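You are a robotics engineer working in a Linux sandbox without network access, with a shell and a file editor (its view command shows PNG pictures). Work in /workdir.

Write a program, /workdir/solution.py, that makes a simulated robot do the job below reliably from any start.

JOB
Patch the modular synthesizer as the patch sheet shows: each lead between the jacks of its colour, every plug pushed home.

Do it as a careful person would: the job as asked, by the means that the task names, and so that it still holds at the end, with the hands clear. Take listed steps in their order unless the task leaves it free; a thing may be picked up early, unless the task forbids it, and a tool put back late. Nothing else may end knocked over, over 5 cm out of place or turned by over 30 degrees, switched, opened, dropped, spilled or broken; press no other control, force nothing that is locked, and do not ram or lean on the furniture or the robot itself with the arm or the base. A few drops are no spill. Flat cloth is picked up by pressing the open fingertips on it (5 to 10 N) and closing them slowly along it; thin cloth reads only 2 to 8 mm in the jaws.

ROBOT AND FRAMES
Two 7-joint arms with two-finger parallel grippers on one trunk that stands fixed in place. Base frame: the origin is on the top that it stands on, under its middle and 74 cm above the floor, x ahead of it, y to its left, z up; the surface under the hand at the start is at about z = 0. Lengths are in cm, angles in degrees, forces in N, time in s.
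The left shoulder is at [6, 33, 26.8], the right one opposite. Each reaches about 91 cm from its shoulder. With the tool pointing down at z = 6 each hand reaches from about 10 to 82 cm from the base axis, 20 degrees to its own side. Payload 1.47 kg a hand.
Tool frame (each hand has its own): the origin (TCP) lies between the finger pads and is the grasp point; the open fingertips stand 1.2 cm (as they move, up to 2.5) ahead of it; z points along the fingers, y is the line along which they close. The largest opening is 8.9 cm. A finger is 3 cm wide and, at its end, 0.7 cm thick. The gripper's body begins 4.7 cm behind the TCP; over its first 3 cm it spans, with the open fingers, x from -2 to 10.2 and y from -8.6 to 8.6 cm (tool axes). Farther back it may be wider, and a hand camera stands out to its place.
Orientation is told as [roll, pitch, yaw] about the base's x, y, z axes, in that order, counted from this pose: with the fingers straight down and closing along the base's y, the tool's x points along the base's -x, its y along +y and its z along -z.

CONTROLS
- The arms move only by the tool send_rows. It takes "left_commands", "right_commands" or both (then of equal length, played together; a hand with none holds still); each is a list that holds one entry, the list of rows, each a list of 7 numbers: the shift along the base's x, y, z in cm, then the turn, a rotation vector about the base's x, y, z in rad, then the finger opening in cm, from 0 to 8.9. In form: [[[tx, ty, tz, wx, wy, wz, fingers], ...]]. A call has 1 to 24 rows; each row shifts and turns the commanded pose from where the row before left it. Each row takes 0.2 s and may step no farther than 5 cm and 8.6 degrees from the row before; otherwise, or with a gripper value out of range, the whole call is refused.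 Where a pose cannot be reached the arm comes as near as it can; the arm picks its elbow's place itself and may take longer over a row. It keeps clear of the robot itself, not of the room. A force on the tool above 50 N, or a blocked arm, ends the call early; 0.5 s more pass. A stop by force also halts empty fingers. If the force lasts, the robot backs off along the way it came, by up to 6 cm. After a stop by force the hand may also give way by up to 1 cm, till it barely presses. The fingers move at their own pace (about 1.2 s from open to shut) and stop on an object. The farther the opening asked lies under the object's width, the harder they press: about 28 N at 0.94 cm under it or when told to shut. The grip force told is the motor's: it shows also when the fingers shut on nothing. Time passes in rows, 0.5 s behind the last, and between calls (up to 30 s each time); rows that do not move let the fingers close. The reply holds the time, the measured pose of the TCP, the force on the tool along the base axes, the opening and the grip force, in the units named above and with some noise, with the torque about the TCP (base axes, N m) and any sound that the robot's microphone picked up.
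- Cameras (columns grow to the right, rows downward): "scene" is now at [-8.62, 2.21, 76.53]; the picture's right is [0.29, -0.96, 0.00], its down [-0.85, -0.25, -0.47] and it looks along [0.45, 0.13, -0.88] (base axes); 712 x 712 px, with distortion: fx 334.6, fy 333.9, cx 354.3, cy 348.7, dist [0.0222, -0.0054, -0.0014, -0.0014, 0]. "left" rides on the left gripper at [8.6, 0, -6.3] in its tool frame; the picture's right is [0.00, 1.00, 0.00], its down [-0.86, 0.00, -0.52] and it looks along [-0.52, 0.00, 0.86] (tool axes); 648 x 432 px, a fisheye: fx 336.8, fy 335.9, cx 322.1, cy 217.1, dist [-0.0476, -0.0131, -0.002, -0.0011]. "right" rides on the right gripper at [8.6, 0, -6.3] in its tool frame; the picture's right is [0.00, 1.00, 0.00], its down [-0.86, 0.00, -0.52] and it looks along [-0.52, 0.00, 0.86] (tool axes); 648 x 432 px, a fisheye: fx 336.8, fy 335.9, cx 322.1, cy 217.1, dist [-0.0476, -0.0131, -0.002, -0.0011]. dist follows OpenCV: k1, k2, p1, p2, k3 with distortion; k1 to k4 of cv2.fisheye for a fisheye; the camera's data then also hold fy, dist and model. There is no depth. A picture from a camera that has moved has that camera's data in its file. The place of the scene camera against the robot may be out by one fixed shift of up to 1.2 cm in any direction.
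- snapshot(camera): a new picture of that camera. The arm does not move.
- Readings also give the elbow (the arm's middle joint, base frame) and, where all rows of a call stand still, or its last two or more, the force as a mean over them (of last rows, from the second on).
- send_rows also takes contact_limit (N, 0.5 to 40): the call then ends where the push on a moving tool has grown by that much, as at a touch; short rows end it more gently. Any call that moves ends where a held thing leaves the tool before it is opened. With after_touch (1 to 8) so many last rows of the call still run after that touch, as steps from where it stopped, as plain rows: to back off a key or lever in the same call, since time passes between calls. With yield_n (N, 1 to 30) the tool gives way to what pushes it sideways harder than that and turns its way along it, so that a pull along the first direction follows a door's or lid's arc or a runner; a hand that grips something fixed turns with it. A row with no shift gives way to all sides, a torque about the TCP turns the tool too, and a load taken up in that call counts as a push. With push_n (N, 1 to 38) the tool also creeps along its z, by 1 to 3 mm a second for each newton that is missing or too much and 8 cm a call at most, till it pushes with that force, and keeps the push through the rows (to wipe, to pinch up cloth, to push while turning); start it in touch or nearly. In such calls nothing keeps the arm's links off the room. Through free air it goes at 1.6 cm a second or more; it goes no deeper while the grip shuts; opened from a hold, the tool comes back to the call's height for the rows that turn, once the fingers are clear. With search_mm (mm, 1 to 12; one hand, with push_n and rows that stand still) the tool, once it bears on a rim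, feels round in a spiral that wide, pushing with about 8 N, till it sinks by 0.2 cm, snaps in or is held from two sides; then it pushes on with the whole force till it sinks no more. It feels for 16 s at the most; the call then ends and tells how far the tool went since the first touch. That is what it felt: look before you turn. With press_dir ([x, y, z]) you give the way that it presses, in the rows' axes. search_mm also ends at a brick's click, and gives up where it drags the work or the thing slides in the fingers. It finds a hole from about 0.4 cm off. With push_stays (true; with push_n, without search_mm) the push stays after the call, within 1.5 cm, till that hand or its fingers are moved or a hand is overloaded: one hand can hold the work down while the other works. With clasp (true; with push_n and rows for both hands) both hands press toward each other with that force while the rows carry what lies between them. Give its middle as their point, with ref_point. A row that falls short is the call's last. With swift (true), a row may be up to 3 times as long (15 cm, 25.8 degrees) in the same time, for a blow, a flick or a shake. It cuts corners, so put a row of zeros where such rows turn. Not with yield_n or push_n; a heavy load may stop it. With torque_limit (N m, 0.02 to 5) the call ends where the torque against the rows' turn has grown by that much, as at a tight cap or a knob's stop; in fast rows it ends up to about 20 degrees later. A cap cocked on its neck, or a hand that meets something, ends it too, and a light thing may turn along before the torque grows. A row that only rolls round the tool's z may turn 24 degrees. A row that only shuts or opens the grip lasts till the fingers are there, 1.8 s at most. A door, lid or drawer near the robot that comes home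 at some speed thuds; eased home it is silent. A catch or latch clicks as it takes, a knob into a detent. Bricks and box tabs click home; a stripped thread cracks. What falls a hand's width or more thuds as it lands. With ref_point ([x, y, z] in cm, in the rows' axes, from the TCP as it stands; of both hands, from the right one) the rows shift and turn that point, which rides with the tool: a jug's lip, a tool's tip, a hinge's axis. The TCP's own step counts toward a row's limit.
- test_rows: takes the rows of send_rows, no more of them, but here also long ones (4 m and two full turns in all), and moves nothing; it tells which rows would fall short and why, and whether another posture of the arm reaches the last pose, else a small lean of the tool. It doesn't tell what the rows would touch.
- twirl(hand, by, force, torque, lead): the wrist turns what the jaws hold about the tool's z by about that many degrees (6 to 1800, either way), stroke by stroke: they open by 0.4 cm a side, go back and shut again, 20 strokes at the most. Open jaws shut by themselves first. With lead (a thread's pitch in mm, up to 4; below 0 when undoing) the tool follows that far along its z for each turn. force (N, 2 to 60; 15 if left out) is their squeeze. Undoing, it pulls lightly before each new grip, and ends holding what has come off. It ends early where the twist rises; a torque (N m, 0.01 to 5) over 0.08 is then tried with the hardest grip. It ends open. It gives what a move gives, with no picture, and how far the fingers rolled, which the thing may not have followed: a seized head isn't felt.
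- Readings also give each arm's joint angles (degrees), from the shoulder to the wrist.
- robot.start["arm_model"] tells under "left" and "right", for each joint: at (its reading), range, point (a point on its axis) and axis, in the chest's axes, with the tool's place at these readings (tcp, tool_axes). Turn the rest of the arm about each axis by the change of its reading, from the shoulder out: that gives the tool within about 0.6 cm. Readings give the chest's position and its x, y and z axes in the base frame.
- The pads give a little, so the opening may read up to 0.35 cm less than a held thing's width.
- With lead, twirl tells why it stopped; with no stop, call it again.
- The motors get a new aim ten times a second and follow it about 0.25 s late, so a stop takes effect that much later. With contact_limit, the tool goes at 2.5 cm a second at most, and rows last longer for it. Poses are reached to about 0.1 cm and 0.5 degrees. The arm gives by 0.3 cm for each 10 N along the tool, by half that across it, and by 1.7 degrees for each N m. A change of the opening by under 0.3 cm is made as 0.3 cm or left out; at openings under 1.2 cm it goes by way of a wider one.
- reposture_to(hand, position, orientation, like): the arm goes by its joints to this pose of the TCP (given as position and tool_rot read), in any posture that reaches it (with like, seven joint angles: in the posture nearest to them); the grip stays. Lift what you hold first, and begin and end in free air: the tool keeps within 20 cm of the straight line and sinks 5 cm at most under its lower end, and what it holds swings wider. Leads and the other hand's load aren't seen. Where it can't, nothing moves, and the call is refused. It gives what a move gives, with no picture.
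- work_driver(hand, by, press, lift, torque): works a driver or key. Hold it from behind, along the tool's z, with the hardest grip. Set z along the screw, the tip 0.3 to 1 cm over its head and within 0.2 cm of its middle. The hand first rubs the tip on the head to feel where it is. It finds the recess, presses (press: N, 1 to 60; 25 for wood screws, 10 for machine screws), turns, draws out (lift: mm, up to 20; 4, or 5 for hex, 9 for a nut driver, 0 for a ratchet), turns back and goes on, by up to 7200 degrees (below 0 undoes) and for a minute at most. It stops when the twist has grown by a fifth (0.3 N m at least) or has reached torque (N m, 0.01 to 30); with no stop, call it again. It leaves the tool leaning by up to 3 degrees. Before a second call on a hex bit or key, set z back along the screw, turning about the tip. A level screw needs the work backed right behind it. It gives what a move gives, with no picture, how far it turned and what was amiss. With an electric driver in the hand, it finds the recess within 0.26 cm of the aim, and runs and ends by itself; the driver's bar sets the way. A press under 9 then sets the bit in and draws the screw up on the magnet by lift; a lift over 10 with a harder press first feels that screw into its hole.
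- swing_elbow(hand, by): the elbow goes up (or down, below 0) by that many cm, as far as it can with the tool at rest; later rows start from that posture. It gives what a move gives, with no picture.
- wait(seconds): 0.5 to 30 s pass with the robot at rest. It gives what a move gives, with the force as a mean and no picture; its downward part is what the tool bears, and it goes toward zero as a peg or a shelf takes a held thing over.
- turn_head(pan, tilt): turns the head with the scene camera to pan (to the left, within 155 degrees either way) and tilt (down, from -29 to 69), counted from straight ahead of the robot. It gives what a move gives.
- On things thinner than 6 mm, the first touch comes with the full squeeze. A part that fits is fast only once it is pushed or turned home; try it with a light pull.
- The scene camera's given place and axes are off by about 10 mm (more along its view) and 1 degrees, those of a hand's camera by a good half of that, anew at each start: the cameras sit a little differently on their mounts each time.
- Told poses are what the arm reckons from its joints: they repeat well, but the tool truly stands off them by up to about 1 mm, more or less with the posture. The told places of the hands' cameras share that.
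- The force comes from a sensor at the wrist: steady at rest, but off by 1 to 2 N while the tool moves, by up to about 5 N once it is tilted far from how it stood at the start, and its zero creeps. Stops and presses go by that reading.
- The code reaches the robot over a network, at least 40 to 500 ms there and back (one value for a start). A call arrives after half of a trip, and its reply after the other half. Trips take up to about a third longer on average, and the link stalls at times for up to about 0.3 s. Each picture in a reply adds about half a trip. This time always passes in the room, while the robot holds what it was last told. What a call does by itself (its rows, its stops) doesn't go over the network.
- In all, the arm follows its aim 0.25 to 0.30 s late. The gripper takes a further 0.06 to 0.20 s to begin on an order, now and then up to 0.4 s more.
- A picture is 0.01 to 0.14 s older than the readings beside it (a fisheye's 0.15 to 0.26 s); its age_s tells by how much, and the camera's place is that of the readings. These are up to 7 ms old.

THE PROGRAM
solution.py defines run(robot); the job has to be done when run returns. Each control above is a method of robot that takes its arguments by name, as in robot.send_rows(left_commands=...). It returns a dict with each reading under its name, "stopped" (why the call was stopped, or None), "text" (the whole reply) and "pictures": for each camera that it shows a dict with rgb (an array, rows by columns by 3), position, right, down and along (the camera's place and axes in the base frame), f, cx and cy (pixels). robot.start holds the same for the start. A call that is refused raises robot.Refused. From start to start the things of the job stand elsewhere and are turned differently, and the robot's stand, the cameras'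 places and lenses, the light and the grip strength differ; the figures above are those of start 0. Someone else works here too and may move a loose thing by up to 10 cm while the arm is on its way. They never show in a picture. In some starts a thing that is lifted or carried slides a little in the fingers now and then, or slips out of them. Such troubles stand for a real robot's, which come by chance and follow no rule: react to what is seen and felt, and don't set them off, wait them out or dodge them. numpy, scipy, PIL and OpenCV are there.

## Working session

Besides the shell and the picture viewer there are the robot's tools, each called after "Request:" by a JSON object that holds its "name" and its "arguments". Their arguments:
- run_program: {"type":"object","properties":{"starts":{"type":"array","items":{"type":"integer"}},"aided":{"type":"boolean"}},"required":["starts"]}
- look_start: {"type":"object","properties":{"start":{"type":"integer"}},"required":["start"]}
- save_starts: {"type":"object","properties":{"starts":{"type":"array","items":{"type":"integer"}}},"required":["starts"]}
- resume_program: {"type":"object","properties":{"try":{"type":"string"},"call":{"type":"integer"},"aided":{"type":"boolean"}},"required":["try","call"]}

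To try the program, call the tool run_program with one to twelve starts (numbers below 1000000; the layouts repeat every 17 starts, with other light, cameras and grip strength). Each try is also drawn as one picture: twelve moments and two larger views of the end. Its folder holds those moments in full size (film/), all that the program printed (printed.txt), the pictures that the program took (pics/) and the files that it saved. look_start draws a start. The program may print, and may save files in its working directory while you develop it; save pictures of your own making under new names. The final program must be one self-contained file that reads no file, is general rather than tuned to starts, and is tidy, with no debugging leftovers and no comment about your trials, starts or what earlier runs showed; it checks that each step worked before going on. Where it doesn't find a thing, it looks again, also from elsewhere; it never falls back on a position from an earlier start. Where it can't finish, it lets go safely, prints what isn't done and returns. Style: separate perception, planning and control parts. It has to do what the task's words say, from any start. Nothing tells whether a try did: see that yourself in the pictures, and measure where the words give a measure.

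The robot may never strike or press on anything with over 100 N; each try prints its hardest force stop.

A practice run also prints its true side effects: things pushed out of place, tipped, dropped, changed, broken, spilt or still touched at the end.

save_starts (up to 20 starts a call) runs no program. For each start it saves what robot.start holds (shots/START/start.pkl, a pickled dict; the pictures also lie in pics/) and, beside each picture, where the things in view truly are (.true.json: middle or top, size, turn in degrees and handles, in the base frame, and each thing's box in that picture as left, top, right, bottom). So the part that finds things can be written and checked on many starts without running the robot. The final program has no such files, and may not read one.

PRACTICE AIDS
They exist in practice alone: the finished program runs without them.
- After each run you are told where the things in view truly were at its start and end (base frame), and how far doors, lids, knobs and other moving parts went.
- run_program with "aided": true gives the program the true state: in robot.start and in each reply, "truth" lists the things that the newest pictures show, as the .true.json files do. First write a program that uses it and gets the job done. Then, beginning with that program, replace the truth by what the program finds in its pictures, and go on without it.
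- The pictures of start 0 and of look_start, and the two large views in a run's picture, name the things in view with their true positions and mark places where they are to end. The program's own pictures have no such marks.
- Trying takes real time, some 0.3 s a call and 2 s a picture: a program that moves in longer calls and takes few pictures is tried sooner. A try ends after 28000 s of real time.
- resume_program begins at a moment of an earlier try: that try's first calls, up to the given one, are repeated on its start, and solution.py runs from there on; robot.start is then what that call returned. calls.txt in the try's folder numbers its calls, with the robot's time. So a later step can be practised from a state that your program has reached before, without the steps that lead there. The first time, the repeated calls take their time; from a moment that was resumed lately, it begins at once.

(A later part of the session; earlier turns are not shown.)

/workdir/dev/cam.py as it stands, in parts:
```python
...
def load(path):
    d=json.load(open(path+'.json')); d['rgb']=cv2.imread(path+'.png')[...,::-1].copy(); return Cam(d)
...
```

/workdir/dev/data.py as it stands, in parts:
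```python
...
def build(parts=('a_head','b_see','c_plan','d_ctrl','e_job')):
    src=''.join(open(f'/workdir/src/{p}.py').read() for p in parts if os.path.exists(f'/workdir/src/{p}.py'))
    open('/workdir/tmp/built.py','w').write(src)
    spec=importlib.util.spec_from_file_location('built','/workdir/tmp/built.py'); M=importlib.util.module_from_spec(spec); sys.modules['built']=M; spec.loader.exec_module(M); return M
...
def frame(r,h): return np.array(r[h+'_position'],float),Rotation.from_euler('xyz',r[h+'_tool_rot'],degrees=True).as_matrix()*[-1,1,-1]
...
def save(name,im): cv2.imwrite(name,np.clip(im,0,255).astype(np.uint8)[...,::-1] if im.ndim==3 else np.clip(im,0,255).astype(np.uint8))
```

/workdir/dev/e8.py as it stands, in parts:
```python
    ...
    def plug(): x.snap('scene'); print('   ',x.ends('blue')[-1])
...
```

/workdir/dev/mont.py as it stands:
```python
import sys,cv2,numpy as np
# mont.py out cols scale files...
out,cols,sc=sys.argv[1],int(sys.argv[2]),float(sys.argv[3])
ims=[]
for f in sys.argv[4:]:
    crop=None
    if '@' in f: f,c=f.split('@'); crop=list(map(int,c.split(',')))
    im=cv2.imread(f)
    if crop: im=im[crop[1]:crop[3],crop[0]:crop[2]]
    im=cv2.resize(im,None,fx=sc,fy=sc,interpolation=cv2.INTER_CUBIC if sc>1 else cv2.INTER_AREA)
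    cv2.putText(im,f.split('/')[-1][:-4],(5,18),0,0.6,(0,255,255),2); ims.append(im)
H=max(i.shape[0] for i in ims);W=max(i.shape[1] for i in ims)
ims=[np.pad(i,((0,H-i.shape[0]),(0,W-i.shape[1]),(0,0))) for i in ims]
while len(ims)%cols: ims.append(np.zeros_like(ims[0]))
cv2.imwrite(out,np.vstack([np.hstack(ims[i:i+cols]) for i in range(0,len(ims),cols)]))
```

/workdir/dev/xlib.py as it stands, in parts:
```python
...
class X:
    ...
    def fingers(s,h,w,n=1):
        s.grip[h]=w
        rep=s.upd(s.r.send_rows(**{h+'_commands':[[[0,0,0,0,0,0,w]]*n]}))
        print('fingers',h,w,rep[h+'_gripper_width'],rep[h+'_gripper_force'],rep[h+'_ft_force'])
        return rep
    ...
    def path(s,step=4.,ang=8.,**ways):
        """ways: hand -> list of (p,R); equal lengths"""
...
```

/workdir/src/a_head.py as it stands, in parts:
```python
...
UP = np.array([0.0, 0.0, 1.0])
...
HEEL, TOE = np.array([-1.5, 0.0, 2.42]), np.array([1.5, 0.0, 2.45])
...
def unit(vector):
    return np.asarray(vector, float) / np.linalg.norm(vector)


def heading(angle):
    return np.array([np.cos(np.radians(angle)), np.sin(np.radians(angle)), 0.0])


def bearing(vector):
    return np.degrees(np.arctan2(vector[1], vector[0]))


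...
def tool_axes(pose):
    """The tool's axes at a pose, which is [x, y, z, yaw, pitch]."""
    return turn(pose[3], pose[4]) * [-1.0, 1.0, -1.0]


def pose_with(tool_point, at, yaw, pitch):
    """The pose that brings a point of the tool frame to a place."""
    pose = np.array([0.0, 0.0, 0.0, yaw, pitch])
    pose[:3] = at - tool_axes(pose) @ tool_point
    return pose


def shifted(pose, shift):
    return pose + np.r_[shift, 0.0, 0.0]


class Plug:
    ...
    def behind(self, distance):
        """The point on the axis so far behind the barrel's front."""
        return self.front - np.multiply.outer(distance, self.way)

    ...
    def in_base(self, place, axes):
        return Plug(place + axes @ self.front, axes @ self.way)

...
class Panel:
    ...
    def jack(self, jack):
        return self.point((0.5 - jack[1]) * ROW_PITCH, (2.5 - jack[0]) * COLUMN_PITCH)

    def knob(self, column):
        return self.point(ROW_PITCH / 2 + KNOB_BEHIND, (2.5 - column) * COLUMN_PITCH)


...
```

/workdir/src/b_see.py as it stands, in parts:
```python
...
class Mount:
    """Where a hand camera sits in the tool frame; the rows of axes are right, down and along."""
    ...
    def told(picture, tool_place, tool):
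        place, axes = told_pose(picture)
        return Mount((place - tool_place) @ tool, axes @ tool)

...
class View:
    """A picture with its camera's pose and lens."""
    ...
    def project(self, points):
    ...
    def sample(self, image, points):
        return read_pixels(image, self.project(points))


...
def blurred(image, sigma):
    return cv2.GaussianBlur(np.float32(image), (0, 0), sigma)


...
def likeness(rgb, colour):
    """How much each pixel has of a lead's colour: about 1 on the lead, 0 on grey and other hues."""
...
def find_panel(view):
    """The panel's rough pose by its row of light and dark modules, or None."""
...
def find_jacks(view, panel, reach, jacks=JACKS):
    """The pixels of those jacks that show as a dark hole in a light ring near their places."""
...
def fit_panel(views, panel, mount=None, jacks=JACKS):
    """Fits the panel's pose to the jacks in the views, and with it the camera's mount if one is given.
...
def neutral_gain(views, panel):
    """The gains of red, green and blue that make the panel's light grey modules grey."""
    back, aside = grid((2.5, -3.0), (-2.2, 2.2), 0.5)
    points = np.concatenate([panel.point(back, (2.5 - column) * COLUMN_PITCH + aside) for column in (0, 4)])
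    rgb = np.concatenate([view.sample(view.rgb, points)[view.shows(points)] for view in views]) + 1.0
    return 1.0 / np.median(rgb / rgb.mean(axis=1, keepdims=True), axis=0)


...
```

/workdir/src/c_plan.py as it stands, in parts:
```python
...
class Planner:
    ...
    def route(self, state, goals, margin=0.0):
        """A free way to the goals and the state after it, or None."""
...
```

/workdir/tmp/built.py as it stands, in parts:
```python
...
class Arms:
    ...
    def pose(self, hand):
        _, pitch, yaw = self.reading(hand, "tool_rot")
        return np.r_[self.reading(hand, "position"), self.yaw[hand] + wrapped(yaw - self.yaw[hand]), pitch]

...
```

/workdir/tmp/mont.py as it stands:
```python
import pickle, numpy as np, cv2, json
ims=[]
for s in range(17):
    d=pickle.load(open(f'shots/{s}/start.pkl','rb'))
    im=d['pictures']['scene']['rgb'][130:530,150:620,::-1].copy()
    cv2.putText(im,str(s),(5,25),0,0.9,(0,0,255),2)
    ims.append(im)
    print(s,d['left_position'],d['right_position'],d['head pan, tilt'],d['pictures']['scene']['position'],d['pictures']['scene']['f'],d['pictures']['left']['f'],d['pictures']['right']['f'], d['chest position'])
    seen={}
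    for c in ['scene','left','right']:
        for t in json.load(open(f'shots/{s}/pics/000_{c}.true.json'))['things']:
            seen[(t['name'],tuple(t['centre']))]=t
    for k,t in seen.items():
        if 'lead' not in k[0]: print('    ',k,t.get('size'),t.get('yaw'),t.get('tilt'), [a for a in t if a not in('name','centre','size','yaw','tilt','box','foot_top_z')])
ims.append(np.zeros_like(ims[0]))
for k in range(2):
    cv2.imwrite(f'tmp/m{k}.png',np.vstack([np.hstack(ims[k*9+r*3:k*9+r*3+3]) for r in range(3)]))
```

```bash
cd /workdir && ls runs/013_start0 runs/013_start0/pics runs/005_start3/pics runs/006_start3/pics runs/007_start3/pics runs/010_start3/pics runs/011_start3/pics | grep -v json | tr '\n' ' '; cat dev/xlib.py; for i in 3 4 5 7 8; do echo "## e$i"; cat dev/e$i.py; done
```

```text
runs/005_start3/pics: 000_left.png 000_right.png 000_scene.png 005_right.png 008_right.png 012_right.png 015_right.png 019_right.png 023_right.png 026_right.png 030_right.png 037_right.png 040_right.png 044_right.png 049_right.png 052_right.png 056_right.png 057_scene.png 060_right.png 061_scene.png 064_right.png 065_scene.png  runs/006_start3/pics: 068_scene.png 072_right.png 090_right.png 093_right.png 097_right.png 100_right.png 103_scene.png  runs/007_start3/pics: 000_left.png 000_right.png 000_scene.png 008_left.png 010_left.png 013_left.png 015_left.png 017_scene.png 018_right.png 021_left.png 025_left.png 028_left.png 029_scene.png  runs/010_start3/pics: 085_right.png 099_right.png  runs/011_start3/pics: 107_right.png 112_right.png 118_right.png 132_right.png 138_right.png 141_right.png  runs/013_start0: calls.txt film film.png log.pkl pics printed.txt solution.py  runs/013_start0/pics: 000_left.png 000_right.png 000_scene.png 004_scene.png 005_right.png import numpy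 as np, cv2, pickle, time
from scipy.spatial.transform import Rotation as Rot
R0=np.diag([-1.,1.,-1.])
def rpy2R(r): return Rot.from_euler('xyz',r,degrees=True).as_matrix()@R0
def R2rpy(R): return Rot.from_matrix(R@R0).as_euler('xyz',degrees=True)
def toolR(yaw,pitch): return rpy2R([0,pitch,yaw])
class X:
    def __init__(s,robot):
        s.r=robot; s.last=robot.start; s.grip={h:robot.start[h+'_gripper_width'] for h in('left','right')}; s.n=0; s.log=[]
        s.state=dict(robot.start)
    def upd(s,rep,show=False):
        s.last=rep; s.state.update(rep)
        if show: print(rep['text'])
        if rep.get('stopped'): print('STOPPED',rep['stopped'])
        return rep
    def pose(s,h): return np.array(s.state[h+'_position'],float),rpy2R(s.state[h+'_tool_rot'])
    def rows(s,h,p,R,grip=None,step=3.,ang=7.):
        p0,Ra=s.pose(h); p=np.array(p,float)
        if R is None: R=Ra
        w=Rot.from_matrix(R@Ra.T).as_rotvec()
        n=int(max(1,np.ceil(np.linalg.norm(p-p0)/step),np.ceil(np.degrees(np.linalg.norm(w))/ang)))
        if grip is not None: s.grip[h]=grip
        return [[*map(float,(p-p0)/n),*map(float,w/n),float(min(8.9,s.grip[h]))]]*n
    def move(s,h,p,R=None,grip=None,step=3.,ang=7.,show=False,**kw):
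        rows=s.rows(h,p,R,grip,step,ang)
        for i in range(0,len(rows),24):
            rep=s.upd(s.r.send_rows(**{h+'_commands':[rows[i:i+24]]},**kw),show)
            if rep['stopped']: break
        print('move',h,np.round(p,2),'->',rep[h+'_position'],rep[h+'_tool_rot'],'q',rep[h+'_joint angles'],'F',rep[h+'_ft_force'],'w',rep[h+'_gripper_width'],'t',rep['t'])
        return rep
    def fingers(s,h,w,n=1):
        s.grip[h]=w
        rep=s.upd(s.r.send_rows(**{h+'_commands':[[[0,0,0,0,0,0,w]]*n]}))
        print('fingers',h,w,rep[h+'_gripper_width'],rep[h+'_gripper_force'],rep[h+'_ft_force'])
        return rep
    def snap(s,cam,name=None):
        rep=s.upd(s.r.snapshot(camera=cam)); pic=rep['pictures'][cam]
        name=name or f'{s.n:02d}_{cam}'; s.n+=1
        pickle.dump({k:v for k,v in rep.items()},open(name+'.pkl','wb'))
        return pic
    def still(s,cam,name=None):
        s.upd(s.r.wait(seconds=0.5)); pic=s.snap(cam,name)
        d=pickle.load(open((name or f'{s.n-1:02d}_{cam}')+'.pkl','rb')); d['state']={k:v for k,v in s.state.items() if k!='pictures'}
        pickle.dump(d,open((name or f'{s.n-1:02d}_{cam}')+'.pkl','wb')); return pic
    def plugs(s,col): return [(t['centre'],t['yaw'],t['tilt']) for t in s.last.get('truth',[]) if t['name']==col+' plug']
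    def brief(s,h,tag=''):
        r=s.last; extra=[l for l in r['text'].split('\n') if not l.startswith(('left_','right_','chest','head','t:','left j','right j'))]
        print(tag,r['t'],r[h+'_position'],r[h+'_tool_rot'],'F',r[h+'_ft_force'],'M',r[h+'_moment'],'w',r[h+'_gripper_width'],extra)
    def rel(s,h,d,n=1,still=0,**kw):
        rows=[[*map(float,np.array(d)/n),0,0,0,s.grip[h]]]*n+[[0,0,0,0,0,0,s.grip[h]]]*still
        s.last=s.r.send_rows(**{h+'_commands':[rows]},**kw); s.state.update(s.last); s.brief(h,'rel %s'%np.round(d,2)); return s.last
    def path(s,step=4.,ang=8.,**ways):
        """ways: hand -> list of (p,R); equal lengths"""
        hs=list(ways); cur={h:s.pose(h) for h in hs}; rows={h:[] for h in hs}
        for k in range(len(ways[hs[0]])):
            d={}
            for h in hs:
                p,R=ways[h][k]; d[h]=(np.array(p,float)-cur[h][0],Rot.from_matrix(R@cur[h][1].T).as_rotvec()); cur[h]=(np.array(p,float),R)
            n=int(max(1,*[np.ceil(np.linalg.norm(v[0])/step) for v in d.values()],*[np.ceil(np.degrees(np.linalg.norm(v[1]))/ang) for v in d.values()]))
            for h in hs: rows[h]+=[[*map(float,d[h][0]/n),*map(float,d[h][1]/n),float(min(8.9,s.grip[h]))]]*n
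        for i in range(0,len(rows[hs[0]]),24):
            rep=s.upd(s.r.send_rows(**{h+'_commands':[rows[h][i:i+24]] for h in hs}))
            if rep['stopped']: break
        for h in hs: s.brief(h,'path '+h); print('   q',rep[h+'_joint angles'])
    def ends(s,col):
        T=s.last.get('truth',[]); L=[t for t in T if t['name']==col+' patch lead']
        out=[]
        for t in T:
            if t['name']==col+' plug':
                c=np.array(t['centre']); d=None
                if L:
                    e=np.array(L[0]['corners']); e=e[np.linalg.norm(e-c,axis=1).argmin()]; d=np.round((c-e)/np.linalg.norm(c-e),2)
                out.append((c,d,t['yaw'],t['tilt']))
        return out
## e3
def run(robot):
    x=X(robot); h='right'
    x.move('left',[32,55,30],toolR(0,0))
    for p,yaw,pit in [([30,24,26],0,20),([31,22,14],0,30),([33,14,14],-45,0),([30,18,14],-90,0),([30,18,14],-135,-20),([28,18,14],-180,-30),([28,14,12],-180,0),([28,22,14],-225,0)]:
        x.move(h,p,toolR(yaw,pit),grip=8.9); x.still(h)
    x.move(h,[28,10,25],toolR(-110,0))
    x.move(h,[28,-8.5,15],toolR(0,0))
    R=toolR(0,60)
    A=np.array([-1.5,0,2.4])
    corner=np.array([25.6+0.6,-8.5,0.5])
    x.move(h,corner-R@A+[0,0,8],R,grip=2.5); x.still(h)
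    x.move(h,corner-R@A+[0,0,1],R); x.still(h)
    x.move(h,corner-R@A+[0,0,-0.6],R,step=.2,contact_limit=3,show=True); 
    p,_=x.pose(h); print('corner z',(p+R@A)[2])
    x.still(h); print(x.plugs('blue'))
    x.move(h,p+[0,0,0.15],R)
    x.fingers(h,0); x.still(h); print(x.plugs('blue'))
    x.move(h,p+[0,0,6],R); x.still(h); print(x.plugs('blue'))
    x.move(h,[27,-3,16],toolR(0,-30)); x.still(h); print(x.plugs('blue')); x.snap('scene')
    x.move(h,[28,3,16],toolR(-90,-30)); x.still(h); print(x.plugs('blue')); x.snap('scene')
    x.move(h,[31,12.9,14],toolR(-179,-30)); x.still(h); print(x.plugs('blue')); x.snap('scene')
## e4
def run(robot):
    x=X(robot); h='right'; x.grip[h]=0
    print(robot.start.keys())
    x.upd(robot.wait(seconds=0.5))
    x.rel(h,[0.35,0.15,-3.6],3); x.still(h); print(x.plugs('blue'))
    for i in range(12):
        r=x.rel(h,[0,0,-0.2],1,still=2)
        if r['right_ft_force'][2]>28: break
    x.still(h); print(x.plugs('blue'))
    x.fingers(h,2.2); x.still(h); print(x.plugs('blue'))
    p,R=x.pose(h)
    x.move(h,p-R[:,2]*6,R); x.still(h); print(x.plugs('blue'))
    x.move(h,p-R[:,2]*6+[0,-5,10],toolR(-179,0)); x.still(h); print(x.plugs('blue'))
    x.move(h,[30,-20,30],toolR(-179,0)); x.snap('scene'); print(x.plugs('blue'),[t for t in x.last['truth'] if t['name']=='blue patch lead'])
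## e5
def run(robot):
    x=X(robot); col='purple'
    R=toolR(0,60); A=np.array([-1.5,0,2.4]); p=np.array([25.6+0.6,-12.5,0.5])-R@A
    x.grip['right']=2.5; x.grip['left']=3.2
    x.path(left=[([35,30,30],toolR(90,0)),([35,30,30],toolR(179,0)),([30,22,24],toolR(-110,-32))],right=[([33,-8,25],toolR(0,20)),(p+[0,0,8],R),(p+[0,0,0.17],R)])
    x.fingers('right',0)
    x.path(right=[(p+[0,0,10],R),([30,-10,28],toolR(-30,10)),([32,-6,33],toolR(-110,0)),([34,-2,33],toolR(-200,0))])
    for i in range(4):
        x.snap('left'); print(x.ends(col)); x.upd(robot.wait(seconds=0.5)); print(x.last['t'])
    x.snap('scene'); x.snap('right')
    c,d,_,_=min(x.ends(col),key=lambda e:e[0][2])
    RB=toolR(-110,-32); G=np.array([-0.9,0,2.0]); g=c+[0,0,0.85]
    back=np.array([np.cos(np.radians(70)),np.sin(np.radians(70)),0])
    x.path(left=[(g-RB@G+back*6+[0,0,3],RB)]); x.still('left'); print(x.ends(col))
    x.path(left=[(g-RB@G+back*4,RB),(g-RB@G,RB)],step=2); x.still('left'); print(x.ends(col))
    x.fingers('left',0); x.still('left'); print(x.ends(col))
    x.snap('scene')
## e7
def run(robot):
    x=X(robot); h='right'; x.grip[h]=2.2
    x.upd(robot.wait(seconds=0.5)); x.brief(h,'begin')
    def plug(): x.snap('scene'); print('   ',x.ends('blue')[-1], [t['corners'][1] for t in x.last['truth'] if t['name']=='blue patch lead'])
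    x.rel(h,[0,0,1.4],2,still=1)
    x.fingers(h,0)
    for i in range(9):
        r=x.rel(h,[0,0,-0.25],1,still=2)
        if r['right_ft_force'][2]>25 or r['right_position'][2]<8.4: break
    x.still(h); print(x.ends('blue')[-1]); print(r['text'])
    x.rel(h,[0,0,r['right_ft_force'][2]*0.045],1,still=2)
    x.fingers(h,2.2); x.still(h); print(x.ends('blue')[-1])
    x.move(h,[29.5,13.1,13],toolR(-179,0))
    x.move(h,[29.5,13.1,11.4],toolR(-179,0))
    x.fingers(h,0.72); x.still(h)
    for i in range(10):
        r=x.rel(h,[0,0,-0.25],1,still=2)
        if r['right_ft_force'][2]>32: break
    x.still(h); print(x.ends('blue')[-1]); print(r['text'])
    x.rel(h,[0,0,1.5],1,still=2)
    x.fingers(h,2.2)
    x.move(h,[36,13.1,13],toolR(-179,-30)); x.still(h)
    x.move(h,[33,13.1,9.5],toolR(-179,-30)); x.still(h); print(x.ends('blue')[-1])
## e8
def run(robot):
    x=X(robot); h='right'; x.grip[h]=2.2
    def brief(h,tag=''):
        r=x.last; print(tag,r['t'],r[h+'_position'],r[h+'_tool_rot'],'F',r[h+'_ft_force'],'M',r[h+'_moment'],'w',r[h+'_gripper_width'],[l[:60] for l in r['text'].split('\n') if l.startswith(('heard','stopped','the right'))])
    x.brief=brief
    x.upd(robot.wait(seconds=0.5)); x.brief(h,'begin')
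    def plug(): x.snap('scene'); print('   ',x.ends('blue')[-1])
    x.rel(h,[-0.6,0,1.9],2,still=1)
    x.fingers(h,0)
    F=np.zeros(3)
    for i in range(10):
        r=x.rel(h,[F[0]*0.02,F[1]*0.03,-0.2],1,still=2); F=np.array(r['right_ft_force'])
        if F[2]>28 or 'snap' in r['text']: break
    plug()
    for i in range(9):
        r=x.rel(h,[F[0]*0.02,F[1]*0.03,0.3],1,still=2); F=np.array(r['right_ft_force'])
        if r['right_position'][2]>10.6: break
    plug()
    x.rel(h,[0,0,-1.5],10,contact_limit=8)
    plug()
    x.fingers(h,1.8)
    R=toolR(-179,-30); c=np.array([1.5,0,2.45]); top=np.array([29.15,13.1,8.6])
    x.move(h,top-R@c+[0,0,0.5],R); x.fingers(h,0); x.still(h)
    x.upd(robot.send_rows(right_commands=[[[0,0,-0.2,0,0,0,0]]*12],contact_limit=30)); x.brief(h,'push')
    x.still(h); print(x.ends('blue')[-1])
```

View /workdir/start0/pics/000_scene.png

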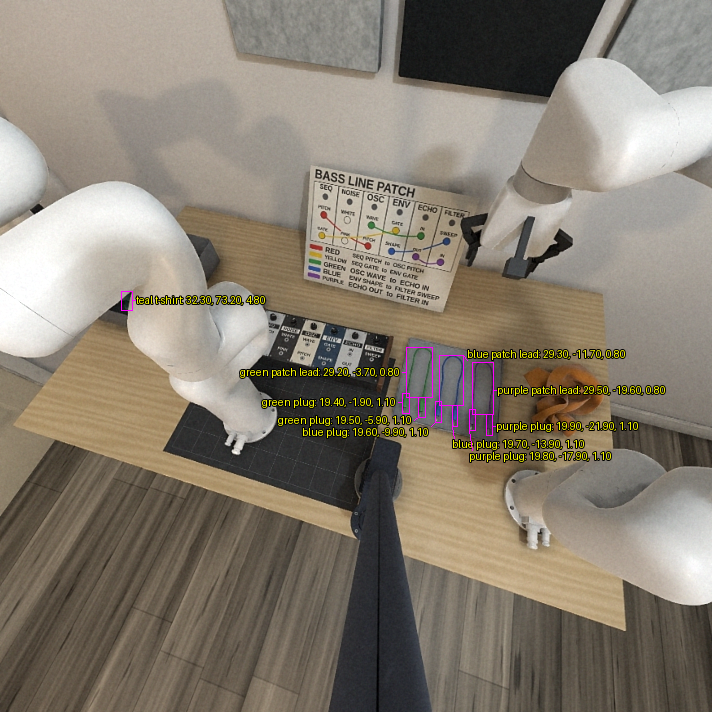

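```bash
cd /workdir && python dev/mont.py tmp/a.png 3 0.8 runs/007_start3/pics/0{08,15,21,25,28}_left.png runs/007_start3/pics/018_right.png runs/005_start3/pics/0{37,40,49,52,60,64}_right.png && cat runs/007_start3/printed.txt | cut -c1-260 | head -50
```

```text
path left 8.3 [30.1, 22.08, 23.98] [-0.3, -31.9, -109.7] F [0.0, 0.2, 0.0] M [-0.02, 0.02, 0.0] w 3.2 []
   q [-1.7, -36.4, 0.2, 149.9, 29.9, 80.9, 60.0]
path right 8.3 [27.47, -12.45, 3.15] [0.1, 59.8, 0.3] F [0.3, 0.0, -0.5] M [0.04, 0.07, 0.1] w 2.46 []
   q [29.9, 33.3, -4.1, 118.4, 23.7, 86.6, -169.7]
fingers right 0 1.13 27.1 [0.3, 0.1, -0.4]
path right 18.2 [34.05, -2.07, 32.98] [0.2, 0.1, 159.8] F [0.4, 0.0, -0.7] M [0.0, 0.06, 0.0] w 1.13 []
   q [4.2, -15.6, 37.9, 112.6, 9.5, 80.0, 59.6]
[(array([33.2, -1.8, 30.3]), array([ 0.46, -0.17, -0.87]), 71.0, 31), (array([28.8, -3.3,  3.8]), array([ 0.  , -0.17, -0.99]), -146.0, 9)]
19.7
[(array([33.2, -1.8, 30.3]), array([ 0.47, -0.17, -0.86]), 71.0, 31), (array([29.4, -0.9,  3.7]), array([ 0.09,  0.03, -1.  ]), -144.0, 3)]
21.3
[(array([33.2, -1.8, 30.3]), array([ 0.47, -0.17, -0.86]), 71.0, 31), (array([29.4, -0.6,  3.7]), array([ 0.09,  0.05, -0.99]), -144.0, 3)]
22.8
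[(array([33.2, -1.8, 30.3]), array([ 0.47, -0.17, -0.86]), 71.0, 31), (array([29.4, -0.6,  3.7]), array([ 0.09,  0.05, -0.99]), -144.0, 3)]
24.4
path left 27.0 [31.99, 6.73, 8.74] [0.0, -31.9, -109.9] F [0.3, 0.1, 0.0] M [-0.01, 0.03, -0.02] w 3.2 []
   q [13.4, -5.3, 19.5, 152.0, 56.8, 40.3, 56.0]
[(array([33.2, -1.8, 30.3]), array([ 0.47, -0.17, -0.86]), 71.0, 31), (array([29.4, -0.6,  3.7]), array([ 0.09,  0.05, -0.99]), -144.0, 3)]
STOPPED stopped in row 4 (left hand): the force on the tool passed its limit at 50 N (the readings are from after the stop); the commanded pose is now the measured one
path left 30.5 [30.21, 1.21, 5.98] [-0.2, -31.3, -109.8] F [0.3, 0.0, -0.3] M [-0.03, 0.06, -0.03] w 3.2 ['stops so far: 1, the hardest at 50 N', 'stopped in row 4 (left hand): the force on the tool passed its limit at 50 N (the readings are from after the sto
   q [19.4, 3.7, 25.0, 148.6, 63.9, 30.1, 57.2]
[(array([33.2, -1.8, 30.3]), array([ 0.47, -0.17, -0.86]), 71.0, 31), (array([29.4, -0.6,  3.7]), array([ 0.09,  0.05, -0.99]), -144.0, 3)]
fingers left 0 1.13 27.0 [0.0, 0.0, -0.3]
[(array([33.2, -1.8, 30.3]), array([ 0.47, -0.17, -0.86]), 71.0, 31), (array([29.7, -0.7,  3.7]), array([ 0.1 ,  0.04, -0.99]), -144.0, 3)]
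```

View /workdir/tmp/a.png

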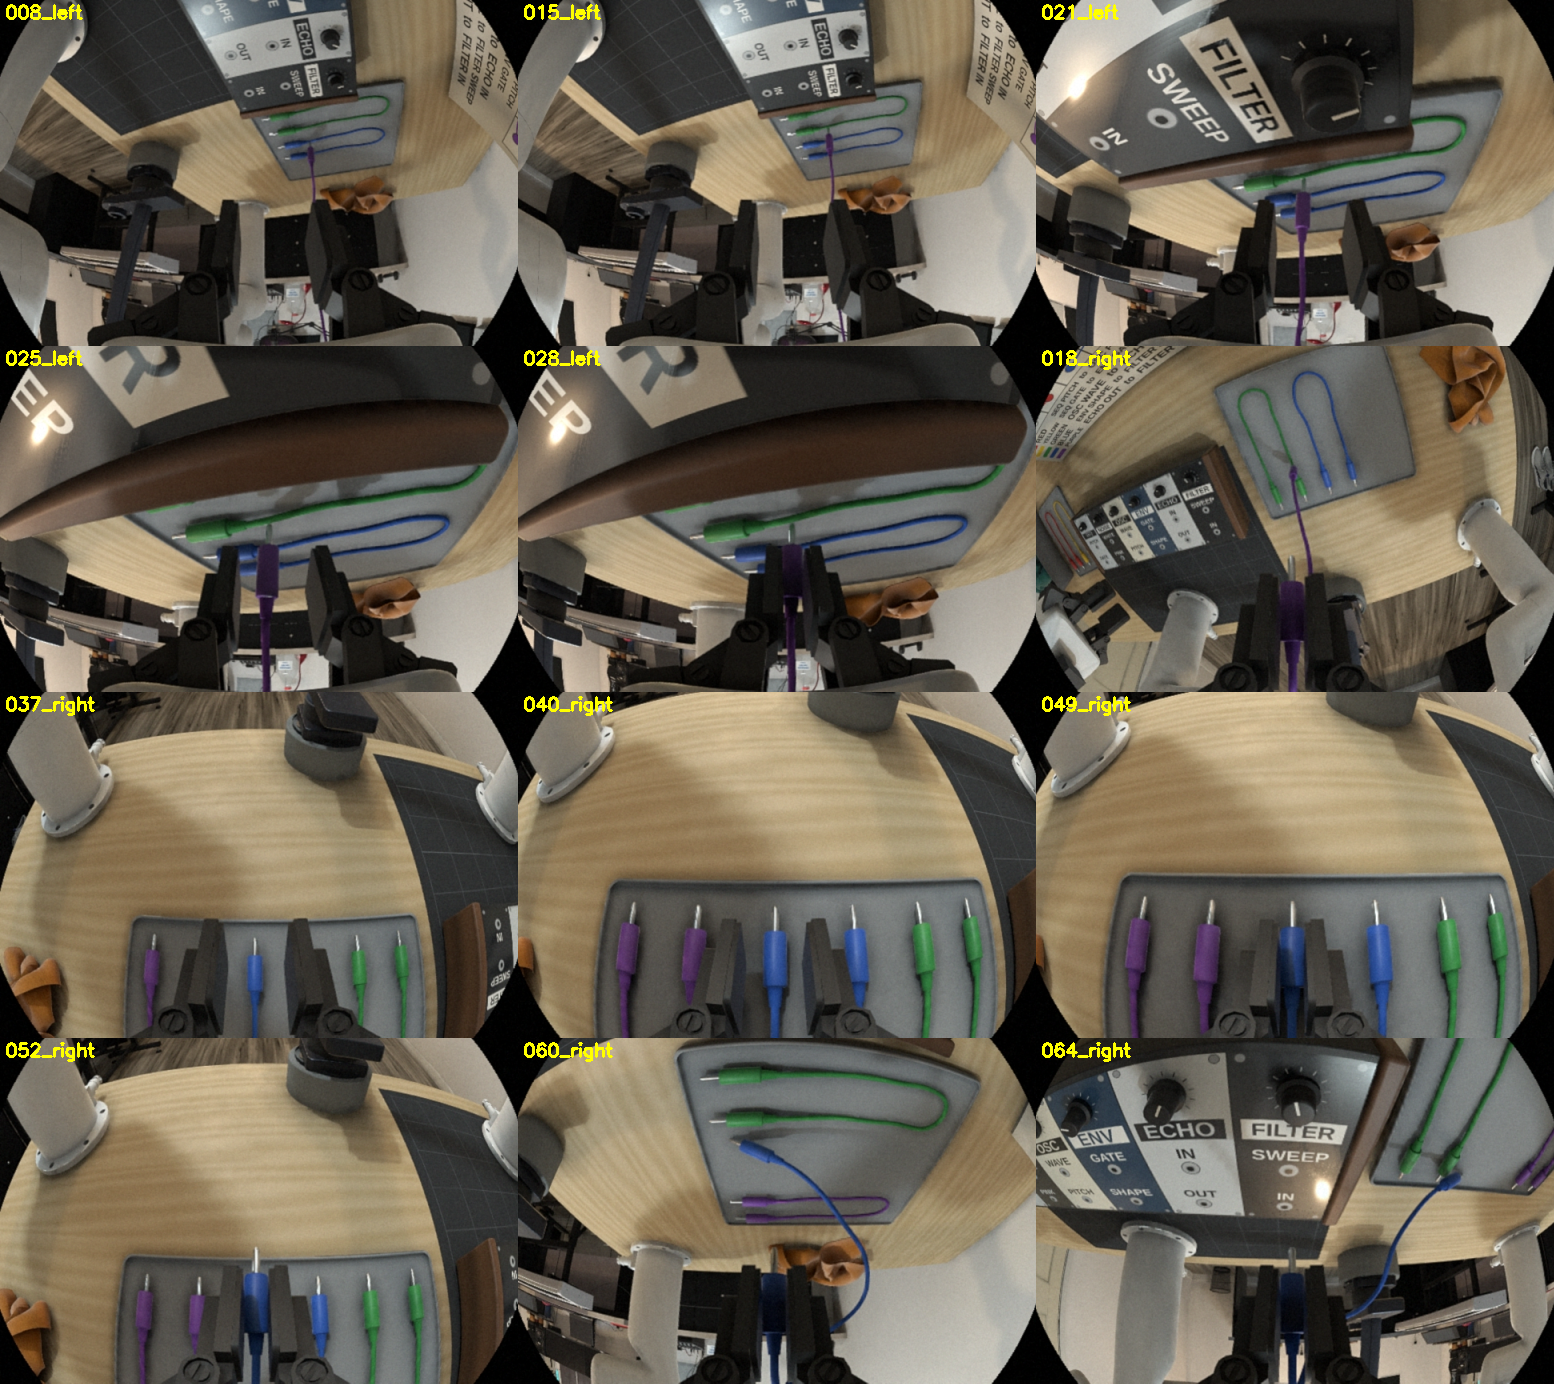

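```bash
cd /workdir && python dev/mont.py tmp/a.png 4 1.6 runs/005_start3/pics/0{52,60,64}_right.png@210,200,434,432 runs/007_start3/pics/028_left.png@210,200,434,432 runs/006_start3/pics/0{72,90,93,97}_right.png@210,140,434,372 && cat runs/011_start3/printed.txt | cut -c1-200 | head -24
```

```text
begin 98.7 [31.32, 13.19, 8.59] [-0.3, -30.6, -178.6] F [0.2, 0.2, -0.2] M [-0.01, 0.04, 0.07] w 2.18 []
rel [0.  0.  1.4] 100.1 [31.32, 13.1, 9.35] [0.0, -29.9, -178.8] F [-0.4, 0.0, -0.2] M [0.02, -0.05, 0.05] w 2.18 []
fingers right 0 1.13 26.7 [-0.5, -0.3, -0.3]
rel [ 0.    0.   -0.25] 102.8 [31.32, 13.11, 9.34] [0.1, -30.1, -178.8] F [-1.2, -1.7, 3.8] M [-0.06, 0.05, 0.08] w 1.13 []
rel [ 0.    0.   -0.25] 104.2 [31.37, 13.18, 9.3] [0.0, -30.2, -178.7] F [-0.8, -2.4, 8.4] M [-0.09, 0.19, 0.1] w 1.13 []
rel [ 0.    0.   -0.25] 105.5 [31.35, 13.27, 9.27] [-0.1, -30.3, -178.5] F [-2.1, -3.2, 11.8] M [-0.12, 0.28, 0.13] w 1.13 []
rel [ 0.    0.   -0.25] 106.9 [31.36, 13.29, 9.25] [-0.2, -30.4, -178.4] F [-2.7, -4.3, 15.3] M [-0.14, 0.35, 0.15] w 1.13 []
rel [ 0.    0.   -0.25] 108.2 [31.4, 13.33, 9.22] [-0.4, -30.5, -178.3] F [-2.5, -5.5, 20.3] M [-0.15, 0.45, 0.17] w 1.13 []
rel [ 0.    0.   -0.25] 109.6 [31.43, 13.33, 9.17] [-0.5, -30.5, -178.2] F [-3.1, -5.6, 22.9] M [-0.14, 0.49, 0.17] w 1.13 []
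rel [ 0.    0.   -0.25] 111.0 [31.43, 13.24, 8.39] [-0.2, -30.4, -178.5] F [-1.0, -3.6, 14.0] M [-0.08, 0.39, 0.13] w 1.13 ['heard: snap']
(array([29.2, 13.1,  6.4]), array([ 0.  , -0.04, -1.  ]), 94.0, 1)
t: 111.0
left_position: [31.99, 54.97, 30.0]
left_tool_rot: [0.1, 0.2, -0.1]
left_ft_force: [-0.2, 0.1, 0.2]
left_mean force: [-0.23, 0.12, 0.1]
left_moment: [-0.01, -0.03, 0.0]
left_gripper_width: 8.89
left_gripper_force: 0.1
left_joint angles: [52.2, -70.9, -50.4, 125.3, -49.8, 107.8, -169.2]
left_elbow: [-7.11, 56.49, 39.61]
right_position: [31.43, 13.24, 8.39]
right_tool_rot: [-0.2, -30.4, -178.5]
right_ft_force: [-1.0, -3.6, 14.0]
```

View /workdir/tmp/a.png

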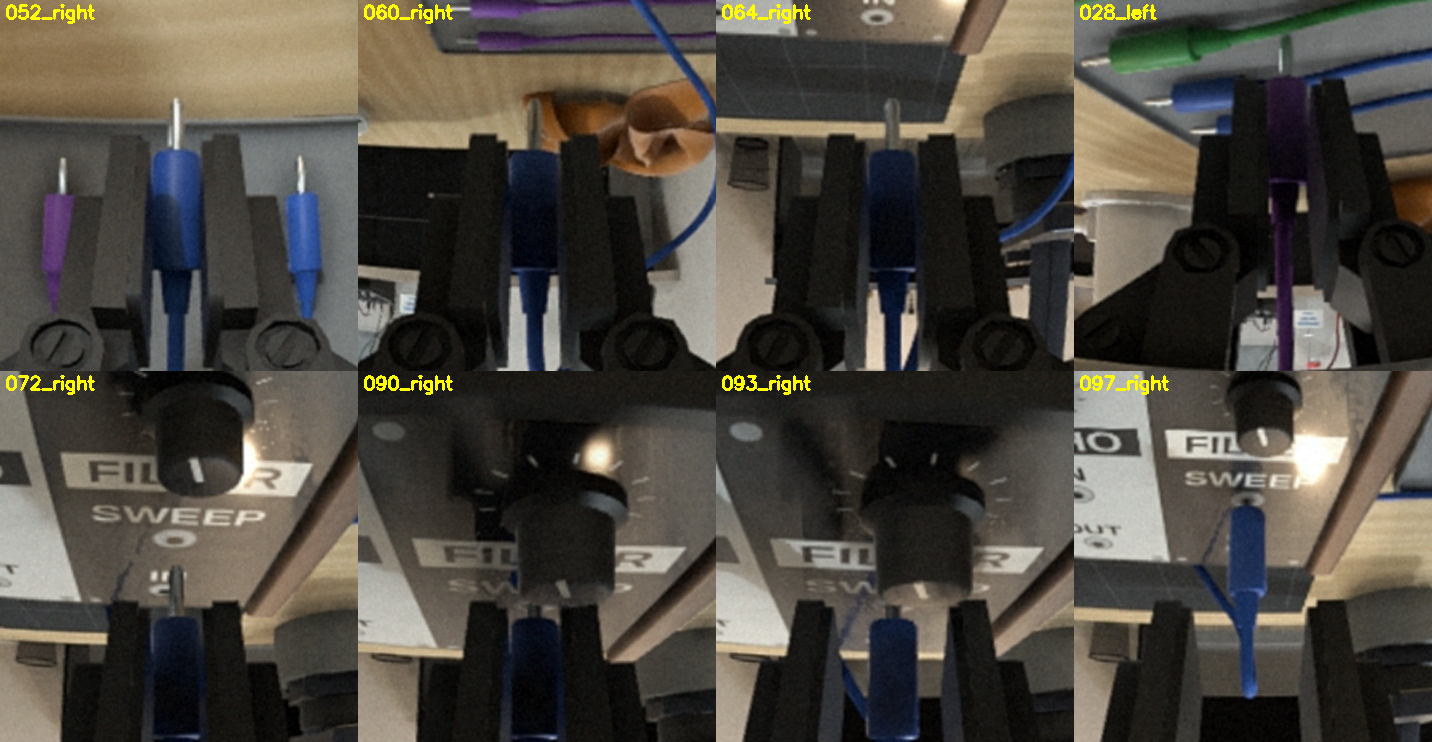

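```bash
cd /workdir && python - <<'E'
import re
s=open('src/c_plan.py').read()
s=s.rstrip('\n')+'''

    def first_route(self, state, options, then=lambda option, after: True):
        """The first of the options (goals, anything) with a free way after which `then` holds: (ways, anything)."""
        for margin in (1.0, 0.0):
            for goals, option in options:
                found = self.route(state, goals, margin)
                if found and then(option, found[1]):
                    return found[0], option
        return None


# ---- Grips and poses for the steps of the job ------------------------------

STAGE_HEIGHT, HANG_HEIGHT, HANG_DROP = 7.0, 46.5, 30.4


def lead_order(patch):
    """The colours so ordered that no plug stands behind a jack, where the hand is, when that is filled."""
    def blocked(order):
        turn_of = {jack: place for place, colour in enumerate(order) for jack in patch[colour]}
        return sum(turn_of[column, 0] < turn_of.get((column, 1), -1) for column, row in turn_of if row == 0)

    return min(itertools.permutations(sorted(patch)), key=blocked)


def slanted(slant):
    cos, sin, _ = heading(slant)
    return np.array([sin, 0.0, cos])


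def standoff(grip):
    """How far the barrel's front stands ahead of the fingers."""
    return min((grip.front - corner) @ grip.way for corner in (HEEL, TOE))


def is_usable(grip):
    return 15.0 < grip.slant < 42.0 and -0.3 < standoff(grip) < 1.7


def upright_grip():
    """The grip on a plug that hangs or stands, with its cable clear of the gripper's body."""
    way, start = slanted(32.0), np.array([-0.2, 0.0, TOE[2]])
    return Plug(start + way * ((TOE - start) @ way + 0.6), way)


def lying_grip(slant):
    """The grip on a lying plug when the lower corner of the fingertips is just off the ground."""
    corner, up = (HEEL, slanted(slant + 90.0)) if slant > 0 else (TOE, slanted(slant - 90.0))
    return Plug(corner + np.interp(abs(slant), (30.0, 90.0), (2.1, 2.9)) * slanted(slant) + 0.43 * up, slanted(slant))


def grasp_pose(plug, grip, yaw):
    """The pose at a yaw in which a plug lies in the fingers as the grip tells."""
    lean = np.degrees(np.arctan2(-plug.way @ heading(yaw), -plug.way[2]))
    return pose_with(grip.front, plug.front, yaw, lean - grip.slant)


def pick_pose(plug, grip):
    return grasp_pose(plug, grip, bearing(-plug.way * np.sign(grip.slant)))


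def over_jack(grip, place, height, lean):
    """The pose with the held plug upright, its tip so high over a place, and the hand leaning that way."""
    return pose_with(grip.tip, place + height * UP, 180.0 + lean, -grip.slant)


def backed(pose, distance):
    return shifted(pose, -distance * tool_axes(pose)[:, 2])


def viewing(mount, target, yaw, pitch, distance):
    """The pose in which a hand camera sees the target a little above its picture's middle."""
    return pose_with(mount.place + distance * unit(mount.axes[2] - 0.15 * mount.axes[1]), target, yaw, pitch)


def before_hanging(pose):
    """Two poses from which a plug shows that is to be taken at this one, and one right before it."""
    back, aside = -heading(pose[3]), heading(pose[3] + 90.0)
    return [shifted(pose, 7.0 * back + 5.0 * aside + 6.0 * UP), shifted(pose, 5.0 * back - 5.0 * aside + 5.0 * UP),
            shifted(pose, 4.5 * back)]

'''
open('src/c_plan.py','w').write(s+'\n')
E
cat > /tmp/prof.py <<'E'
import sys; sys.path.insert(0,'dev')
from data import *
M=build(('a_head','b_see','c_plan','d_ctrl')); np.set_printoptions(precision=2,suppress=True,linewidth=220)
for f in sorted(glob.glob('runs/005_start3/*.pkl'))+sorted(glob.glob('runs/006_start3/*.pkl'))+sorted(glob.glob('runs/007_start3/*.pkl')):
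    d=pickle.load(open(f,'rb')); print(f,list(d['pictures']), 'state' in d and (d['state']['right_position'],d['state']['right_gripper_width'],d['state']['left_gripper_width']))
print(M.upright_grip().front,M.standoff(M.upright_grip()),M.lying_grip(30).front,M.standoff(M.lying_grip(30)),M.lying_grip(90).front,M.lying_grip(-90).front)
E
python /tmp/prof.py
```

```text
runs/005_start3/00_right.pkl ['right'] ([29.99, 24.0, 25.95], 8.89, 8.89)
runs/005_start3/01_right.pkl ['right'] ([31.0, 22.0, 14.04], 8.89, 8.89)
runs/005_start3/02_right.pkl ['right'] ([33.01, 14.0, 14.09], 8.89, 8.89)
runs/005_start3/03_right.pkl ['right'] ([30.02, 17.97, 13.98], 8.89, 8.89)
runs/005_start3/04_right.pkl ['right'] ([29.99, 18.01, 13.97], 8.89, 8.89)
runs/005_start3/05_right.pkl ['right'] ([28.05, 17.99, 13.97], 8.89, 8.89)
runs/005_start3/06_right.pkl ['right'] ([28.0, 14.03, 11.97], 8.89, 8.89)
runs/005_start3/07_right.pkl ['right'] ([27.99, 22.02, 14.02], 8.89, 8.89)
runs/005_start3/08_right.pkl ['right'] ([27.55, -8.38, 11.06], 2.54, 8.89)
runs/005_start3/09_right.pkl ['right'] ([27.51, -8.54, 4.03], 2.54, 8.89)
runs/005_start3/10_right.pkl ['right'] ([27.51, -8.52, 3.06], 2.54, 8.89)
runs/005_start3/11_right.pkl ['right'] ([27.5, -8.56, 3.16], 1.13, 8.89)
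runs/005_start3/12_right.pkl ['right'] ([27.51, -8.49, 9.07], 1.13, 8.89)
runs/005_start3/13_right.pkl ['right'] ([27.0, -3.02, 16.03], 1.13, 8.89)
runs/005_start3/14_scene.pkl ['scene'] False
runs/005_start3/15_right.pkl ['right'] ([28.08, 2.92, 16.02], 1.13, 8.89)
runs/005_start3/16_scene.pkl ['scene'] False
runs/005_start3/17_right.pkl ['right'] ([30.96, 12.97, 13.92], 1.13, 8.89)
runs/005_start3/18_scene.pkl ['scene'] False
runs/006_start3/00_right.pkl ['right'] ([31.29, 13.13, 10.33], 1.13, 8.89)
runs/006_start3/01_right.pkl ['right'] ([31.32, 13.2, 8.61], 1.13, 8.89)
runs/006_start3/02_right.pkl ['right'] ([31.32, 13.19, 8.61], 2.18, 8.89)
runs/006_start3/03_right.pkl ['right'] ([34.34, 13.16, 13.0], 2.18, 8.89)
runs/006_start3/04_right.pkl ['right'] ([34.38, 8.2, 23.79], 2.18, 8.89)
runs/006_start3/05_scene.pkl ['scene'] False
runs/007_start3/00_left.pkl ['left'] False
runs/007_start3/01_left.pkl ['left'] False
runs/007_start3/02_left.pkl ['left'] False
runs/007_start3/03_left.pkl ['left'] False
runs/007_start3/04_scene.pkl ['scene'] False
runs/007_start3/05_right.pkl ['right'] False
runs/007_start3/06_left.pkl ['left'] ([34.04, -2.09, 32.97], 1.13, 3.2)
runs/007_start3/07_left.pkl ['left'] ([34.04, -2.08, 32.97], 1.13, 3.2)
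runs/007_start3/08_left.pkl ['left'] ([34.04, -2.08, 32.97], 1.13, 1.13)
runs/007_start3/09_scene.pkl ['scene'] False
[0.6  0.   3.72] 0.5999999999999996 [-0.08  0.    4.02] 0.5740192378864668 [1.4  0.   1.99] [-1.4   0.    2.02]
```

```bash
cd /workdir && cat > tmp/v1.py <<'E'
import sys,time; sys.path.insert(0,'dev')
from data import *
M=build(('a_head','b_see','c_plan','d_ctrl')); np.set_printoptions(precision=2,suppress=True,linewidth=250)
def V(f,mount=None):
    d=pickle.load(open(f,'rb')); c=list(d['pictures'])[0]; fr=frame(d['state'],c); p=d['pictures'][c]
    m=M.Mount.told(p,*fr); v=M.View(p,np.ones(3),mount or m,fr); v.truth=d.get('truth'); return v,m
vs=[V(f'runs/005_start3/0{i}_right.pkl') for i in range(8)]; m0=vs[0][1]; vs=[v for v,_ in vs]
P=M.find_panel(vs[0]); print(P.middle,P.yaw)
P=M.fit_panel(vs[:1],P)[0]; print(P.middle,P.yaw)
for sel in ([0,3,5,7],[1,2,4,6],[0,1,2,3,4,5,6,7]):
    t=time.time(); r=M.fit_panel([vs[i] for i in sel],P,m0)
    if r is None: print(sel,None); continue
    p,m=r; print(sel,p.middle,round(p.yaw,2),m.place,np.degrees(Rotation.from_matrix(m.axes@m0.axes.T).as_rotvec()),round(time.time()-t,1))
for v in vs:
    J=M.find_jacks(v,p,0.3); print(len(J),np.array([np.linalg.norm(v.project(p.jack(j))-px) for j,px in J.items()]))
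g=M.neutral_gain(vs,p); print(g)
pickle.dump((m.place,m.axes,p.middle,p.yaw,g),open('tmp/cal3.pkl','wb'))
# knob height
v=vs[5]; im=cv2.resize(v.rgb,None,fx=2,fy=2).clip(0,255).astype(np.uint8)
for c in range(6):
    for h,col in((0,(0,255,0)),(1.3,(255,0,0)),(2.0,(255,255,0))):
        for a in range(0,360,20):
            px=v.project(p.knob(c)+0.8*M.heading(a)+[0,0,h])*2+.5; cv2.circle(im,tuple(int(x) for x in px),1,col,-1)
save('tmp/a.png',im)
for f in ['005_start3/11','005_start3/12','005_start3/13','005_start3/15','005_start3/17','006_start3/00']:
    v,_=V(f'runs/{f}_right.pkl',m); v.rgb*=np.float32(g); place,axes=v.tool_frame
    grip=M.lying_grip(30.); plug=grip.in_base(place,axes); near=axes@M.slanted(120.)
    L=M.likeness(M.blurred(v.rgb,0.7),'blue')
    t=np.arange(-1,4.01,0.2)
    print(f)
    for y,s in((0,1),(0.3,1),(0.42,-1),(-0.42,-1)):
        pts=plug.behind(t)+y*axes[:,1]+s*np.sqrt(0.55**2-y*y)*near
        print('  ',y,(v.sample(L,pts[None])[0]*10).round().astype(int))
E
python tmp/v1.py
```

```text
[28.46 27.08  5.3 ] -4.0
[28.13 26.9   6.4 ] -3.3310175539795135
[0, 3, 5, 7] [27.97 27.13  5.26] -3.26 [ 8.5   0.06 -5.14] [ 0.27 -0.15  0.06] 2.9
[1, 2, 4, 6] [28.   27.12  5.31] -3.48 [ 8.44  0.12 -5.23] [ 0.02  0.04 -0.11] 2.2
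[0, 1, 2, 3, 4, 5, 6, 7] [27.98 27.12  5.27] -3.36 [ 8.49  0.09 -5.16] [ 0.22 -0.05 -0.01] 4.9
12 [0.16 0.22 0.28 0.13 0.09 0.24 0.18 0.19 0.06 0.1  0.17 0.15]
12 [0.4  0.3  0.34 0.25 0.17 0.16 0.14 0.13 0.06 0.13 0.16 0.26]
4 [0.39 0.28 0.26 0.23]
5 [0.52 0.64 0.24 0.04 0.08]
6 [0.55 0.71 0.4  0.38 0.17 0.05]
8 [0.07 0.11 0.37 0.05 0.44 0.31 0.29 0.69]
8 [0.24 0.14 0.22 0.2  0.1  0.22 0.49 0.31]
9 [0.48 0.27 0.43 0.21 0.26 0.24 0.34 0.53 0.25]
[1.   0.99 1.01]
005_start3/11
   0 [ 0  0  0  0  0  0  0  1  7  7  6  7  7  7  8  8  7  7  7  7  8 10 11  9  9 10]
   0.3 [ 0  0  0  0  0  0  0  1  9 10 10 10 10 10 11 11 11 11 10 11 11  9 10  9  9  5]
   0.42 [ 0  0  0  0  0  0  1  9 10 10 10 10 10 11 10 10 11 11 11 10 11  4  4  3  1  1]
   -0.42 [ 0  0  0  0  0  0  0 10 10 10 11 10 10  9  9  9 10 10 10 10  9  4  4  2  1  1]
005_start3/12
   0 [ 0  0  0  0  0  0  0  1  7  7  7  7  7  7  7  7  7  7  7  7  7 10 10 10  9  9]
   0.3 [ 0  0  0  0  0  0  1  1 10 10 10 10 10 10 10 11 11 10 11 11 11  8  6  4  2  1]
   0.42 [ 0  0  0  0  1  1  1  9 10 10 10 10 10 11 11 10 10 11 11 10 11  1  1  0  1  0]
   -0.42 [ 0  0  0  0  0  0  1 10 11 10 11 11 10  9  9  9  9  9  9  9  9  1  1  0  0  1]
005_start3/13
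   0 [ 0  0  0  0  0  0  0  0  8  8  8  8  8  8  8  8  8  8  6  5  4  7 10 11  9 11]
   0.3 [ 0  0  0  0  0  0  0  0  8  9  8  8  9  8  9  8  8  8  7  7  6  4  5  9 10 10]
   0.42 [0 0 0 0 0 0 0 7 8 8 9 8 9 9 7 8 7 7 7 6 6 0 0 1 5 9]
   -0.42 [0 0 0 0 0 0 0 6 7 6 7 7 7 7 8 8 5 5 6 5 9 0 0 0 0 0]
005_start3/15
   0 [ 0  0  0  0  0  0  0  0  9  9  8  8  7  8  7  7  8  7  7  8 10  9 11 10 10 10]
   0.3 [0 0 0 0 0 0 0 0 7 8 8 7 7 7 7 6 6 7 5 6 7 7 5 1 1 0]
   0.42 [0 0 0 0 0 0 0 6 8 7 7 7 8 6 5 4 4 7 7 7 6 2 0 0 0 0]
   -0.42 [0 0 0 0 0 0 0 7 9 8 7 8 7 8 8 6 7 7 3 6 5 7 0 0 0 0]
005_start3/17
   0 [ 0  0  0  0  0  0  0  0  8  8  8  8  7  6  6  5  2  3  2  4  6  7  9 11 11 11]
   0.3 [ 0  0  0  0  0  0  0  0  9  8  8  8  6  6  7  5  5  3  4  7  6  5 11  5  0  0]
   0.42 [0 0 0 0 0 0 0 7 8 7 8 7 7 6 6 5 3 5 6 7 8 4 4 0 0 0]
   -0.42 [0 0 0 0 0 0 0 7 9 9 9 8 8 9 8 7 6 5 5 7 8 1 0 0 0 0]
006_start3/00
   0 [ 0  0  0  0  0  0  0  0  8  8  8  7  8  6  6  5  1  1  3  4  6  7 11 11 10 11]
   0.3 [ 0  0  0  0  0  0  0  0  8  8  8  7  6  6  6  4  6  6  3  4  8  5 10 10  4  0]
   0.42 [0 0 0 0 0 0 0 7 7 7 7 6 7 7 6 4 4 4 4 5 9 5 5 2 0 0]
   -0.42 [0 0 0 0 0 0 1 6 7 7 6 7 7 7 5 2 2 3 4 8 8 3 0 0 0 0]
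```

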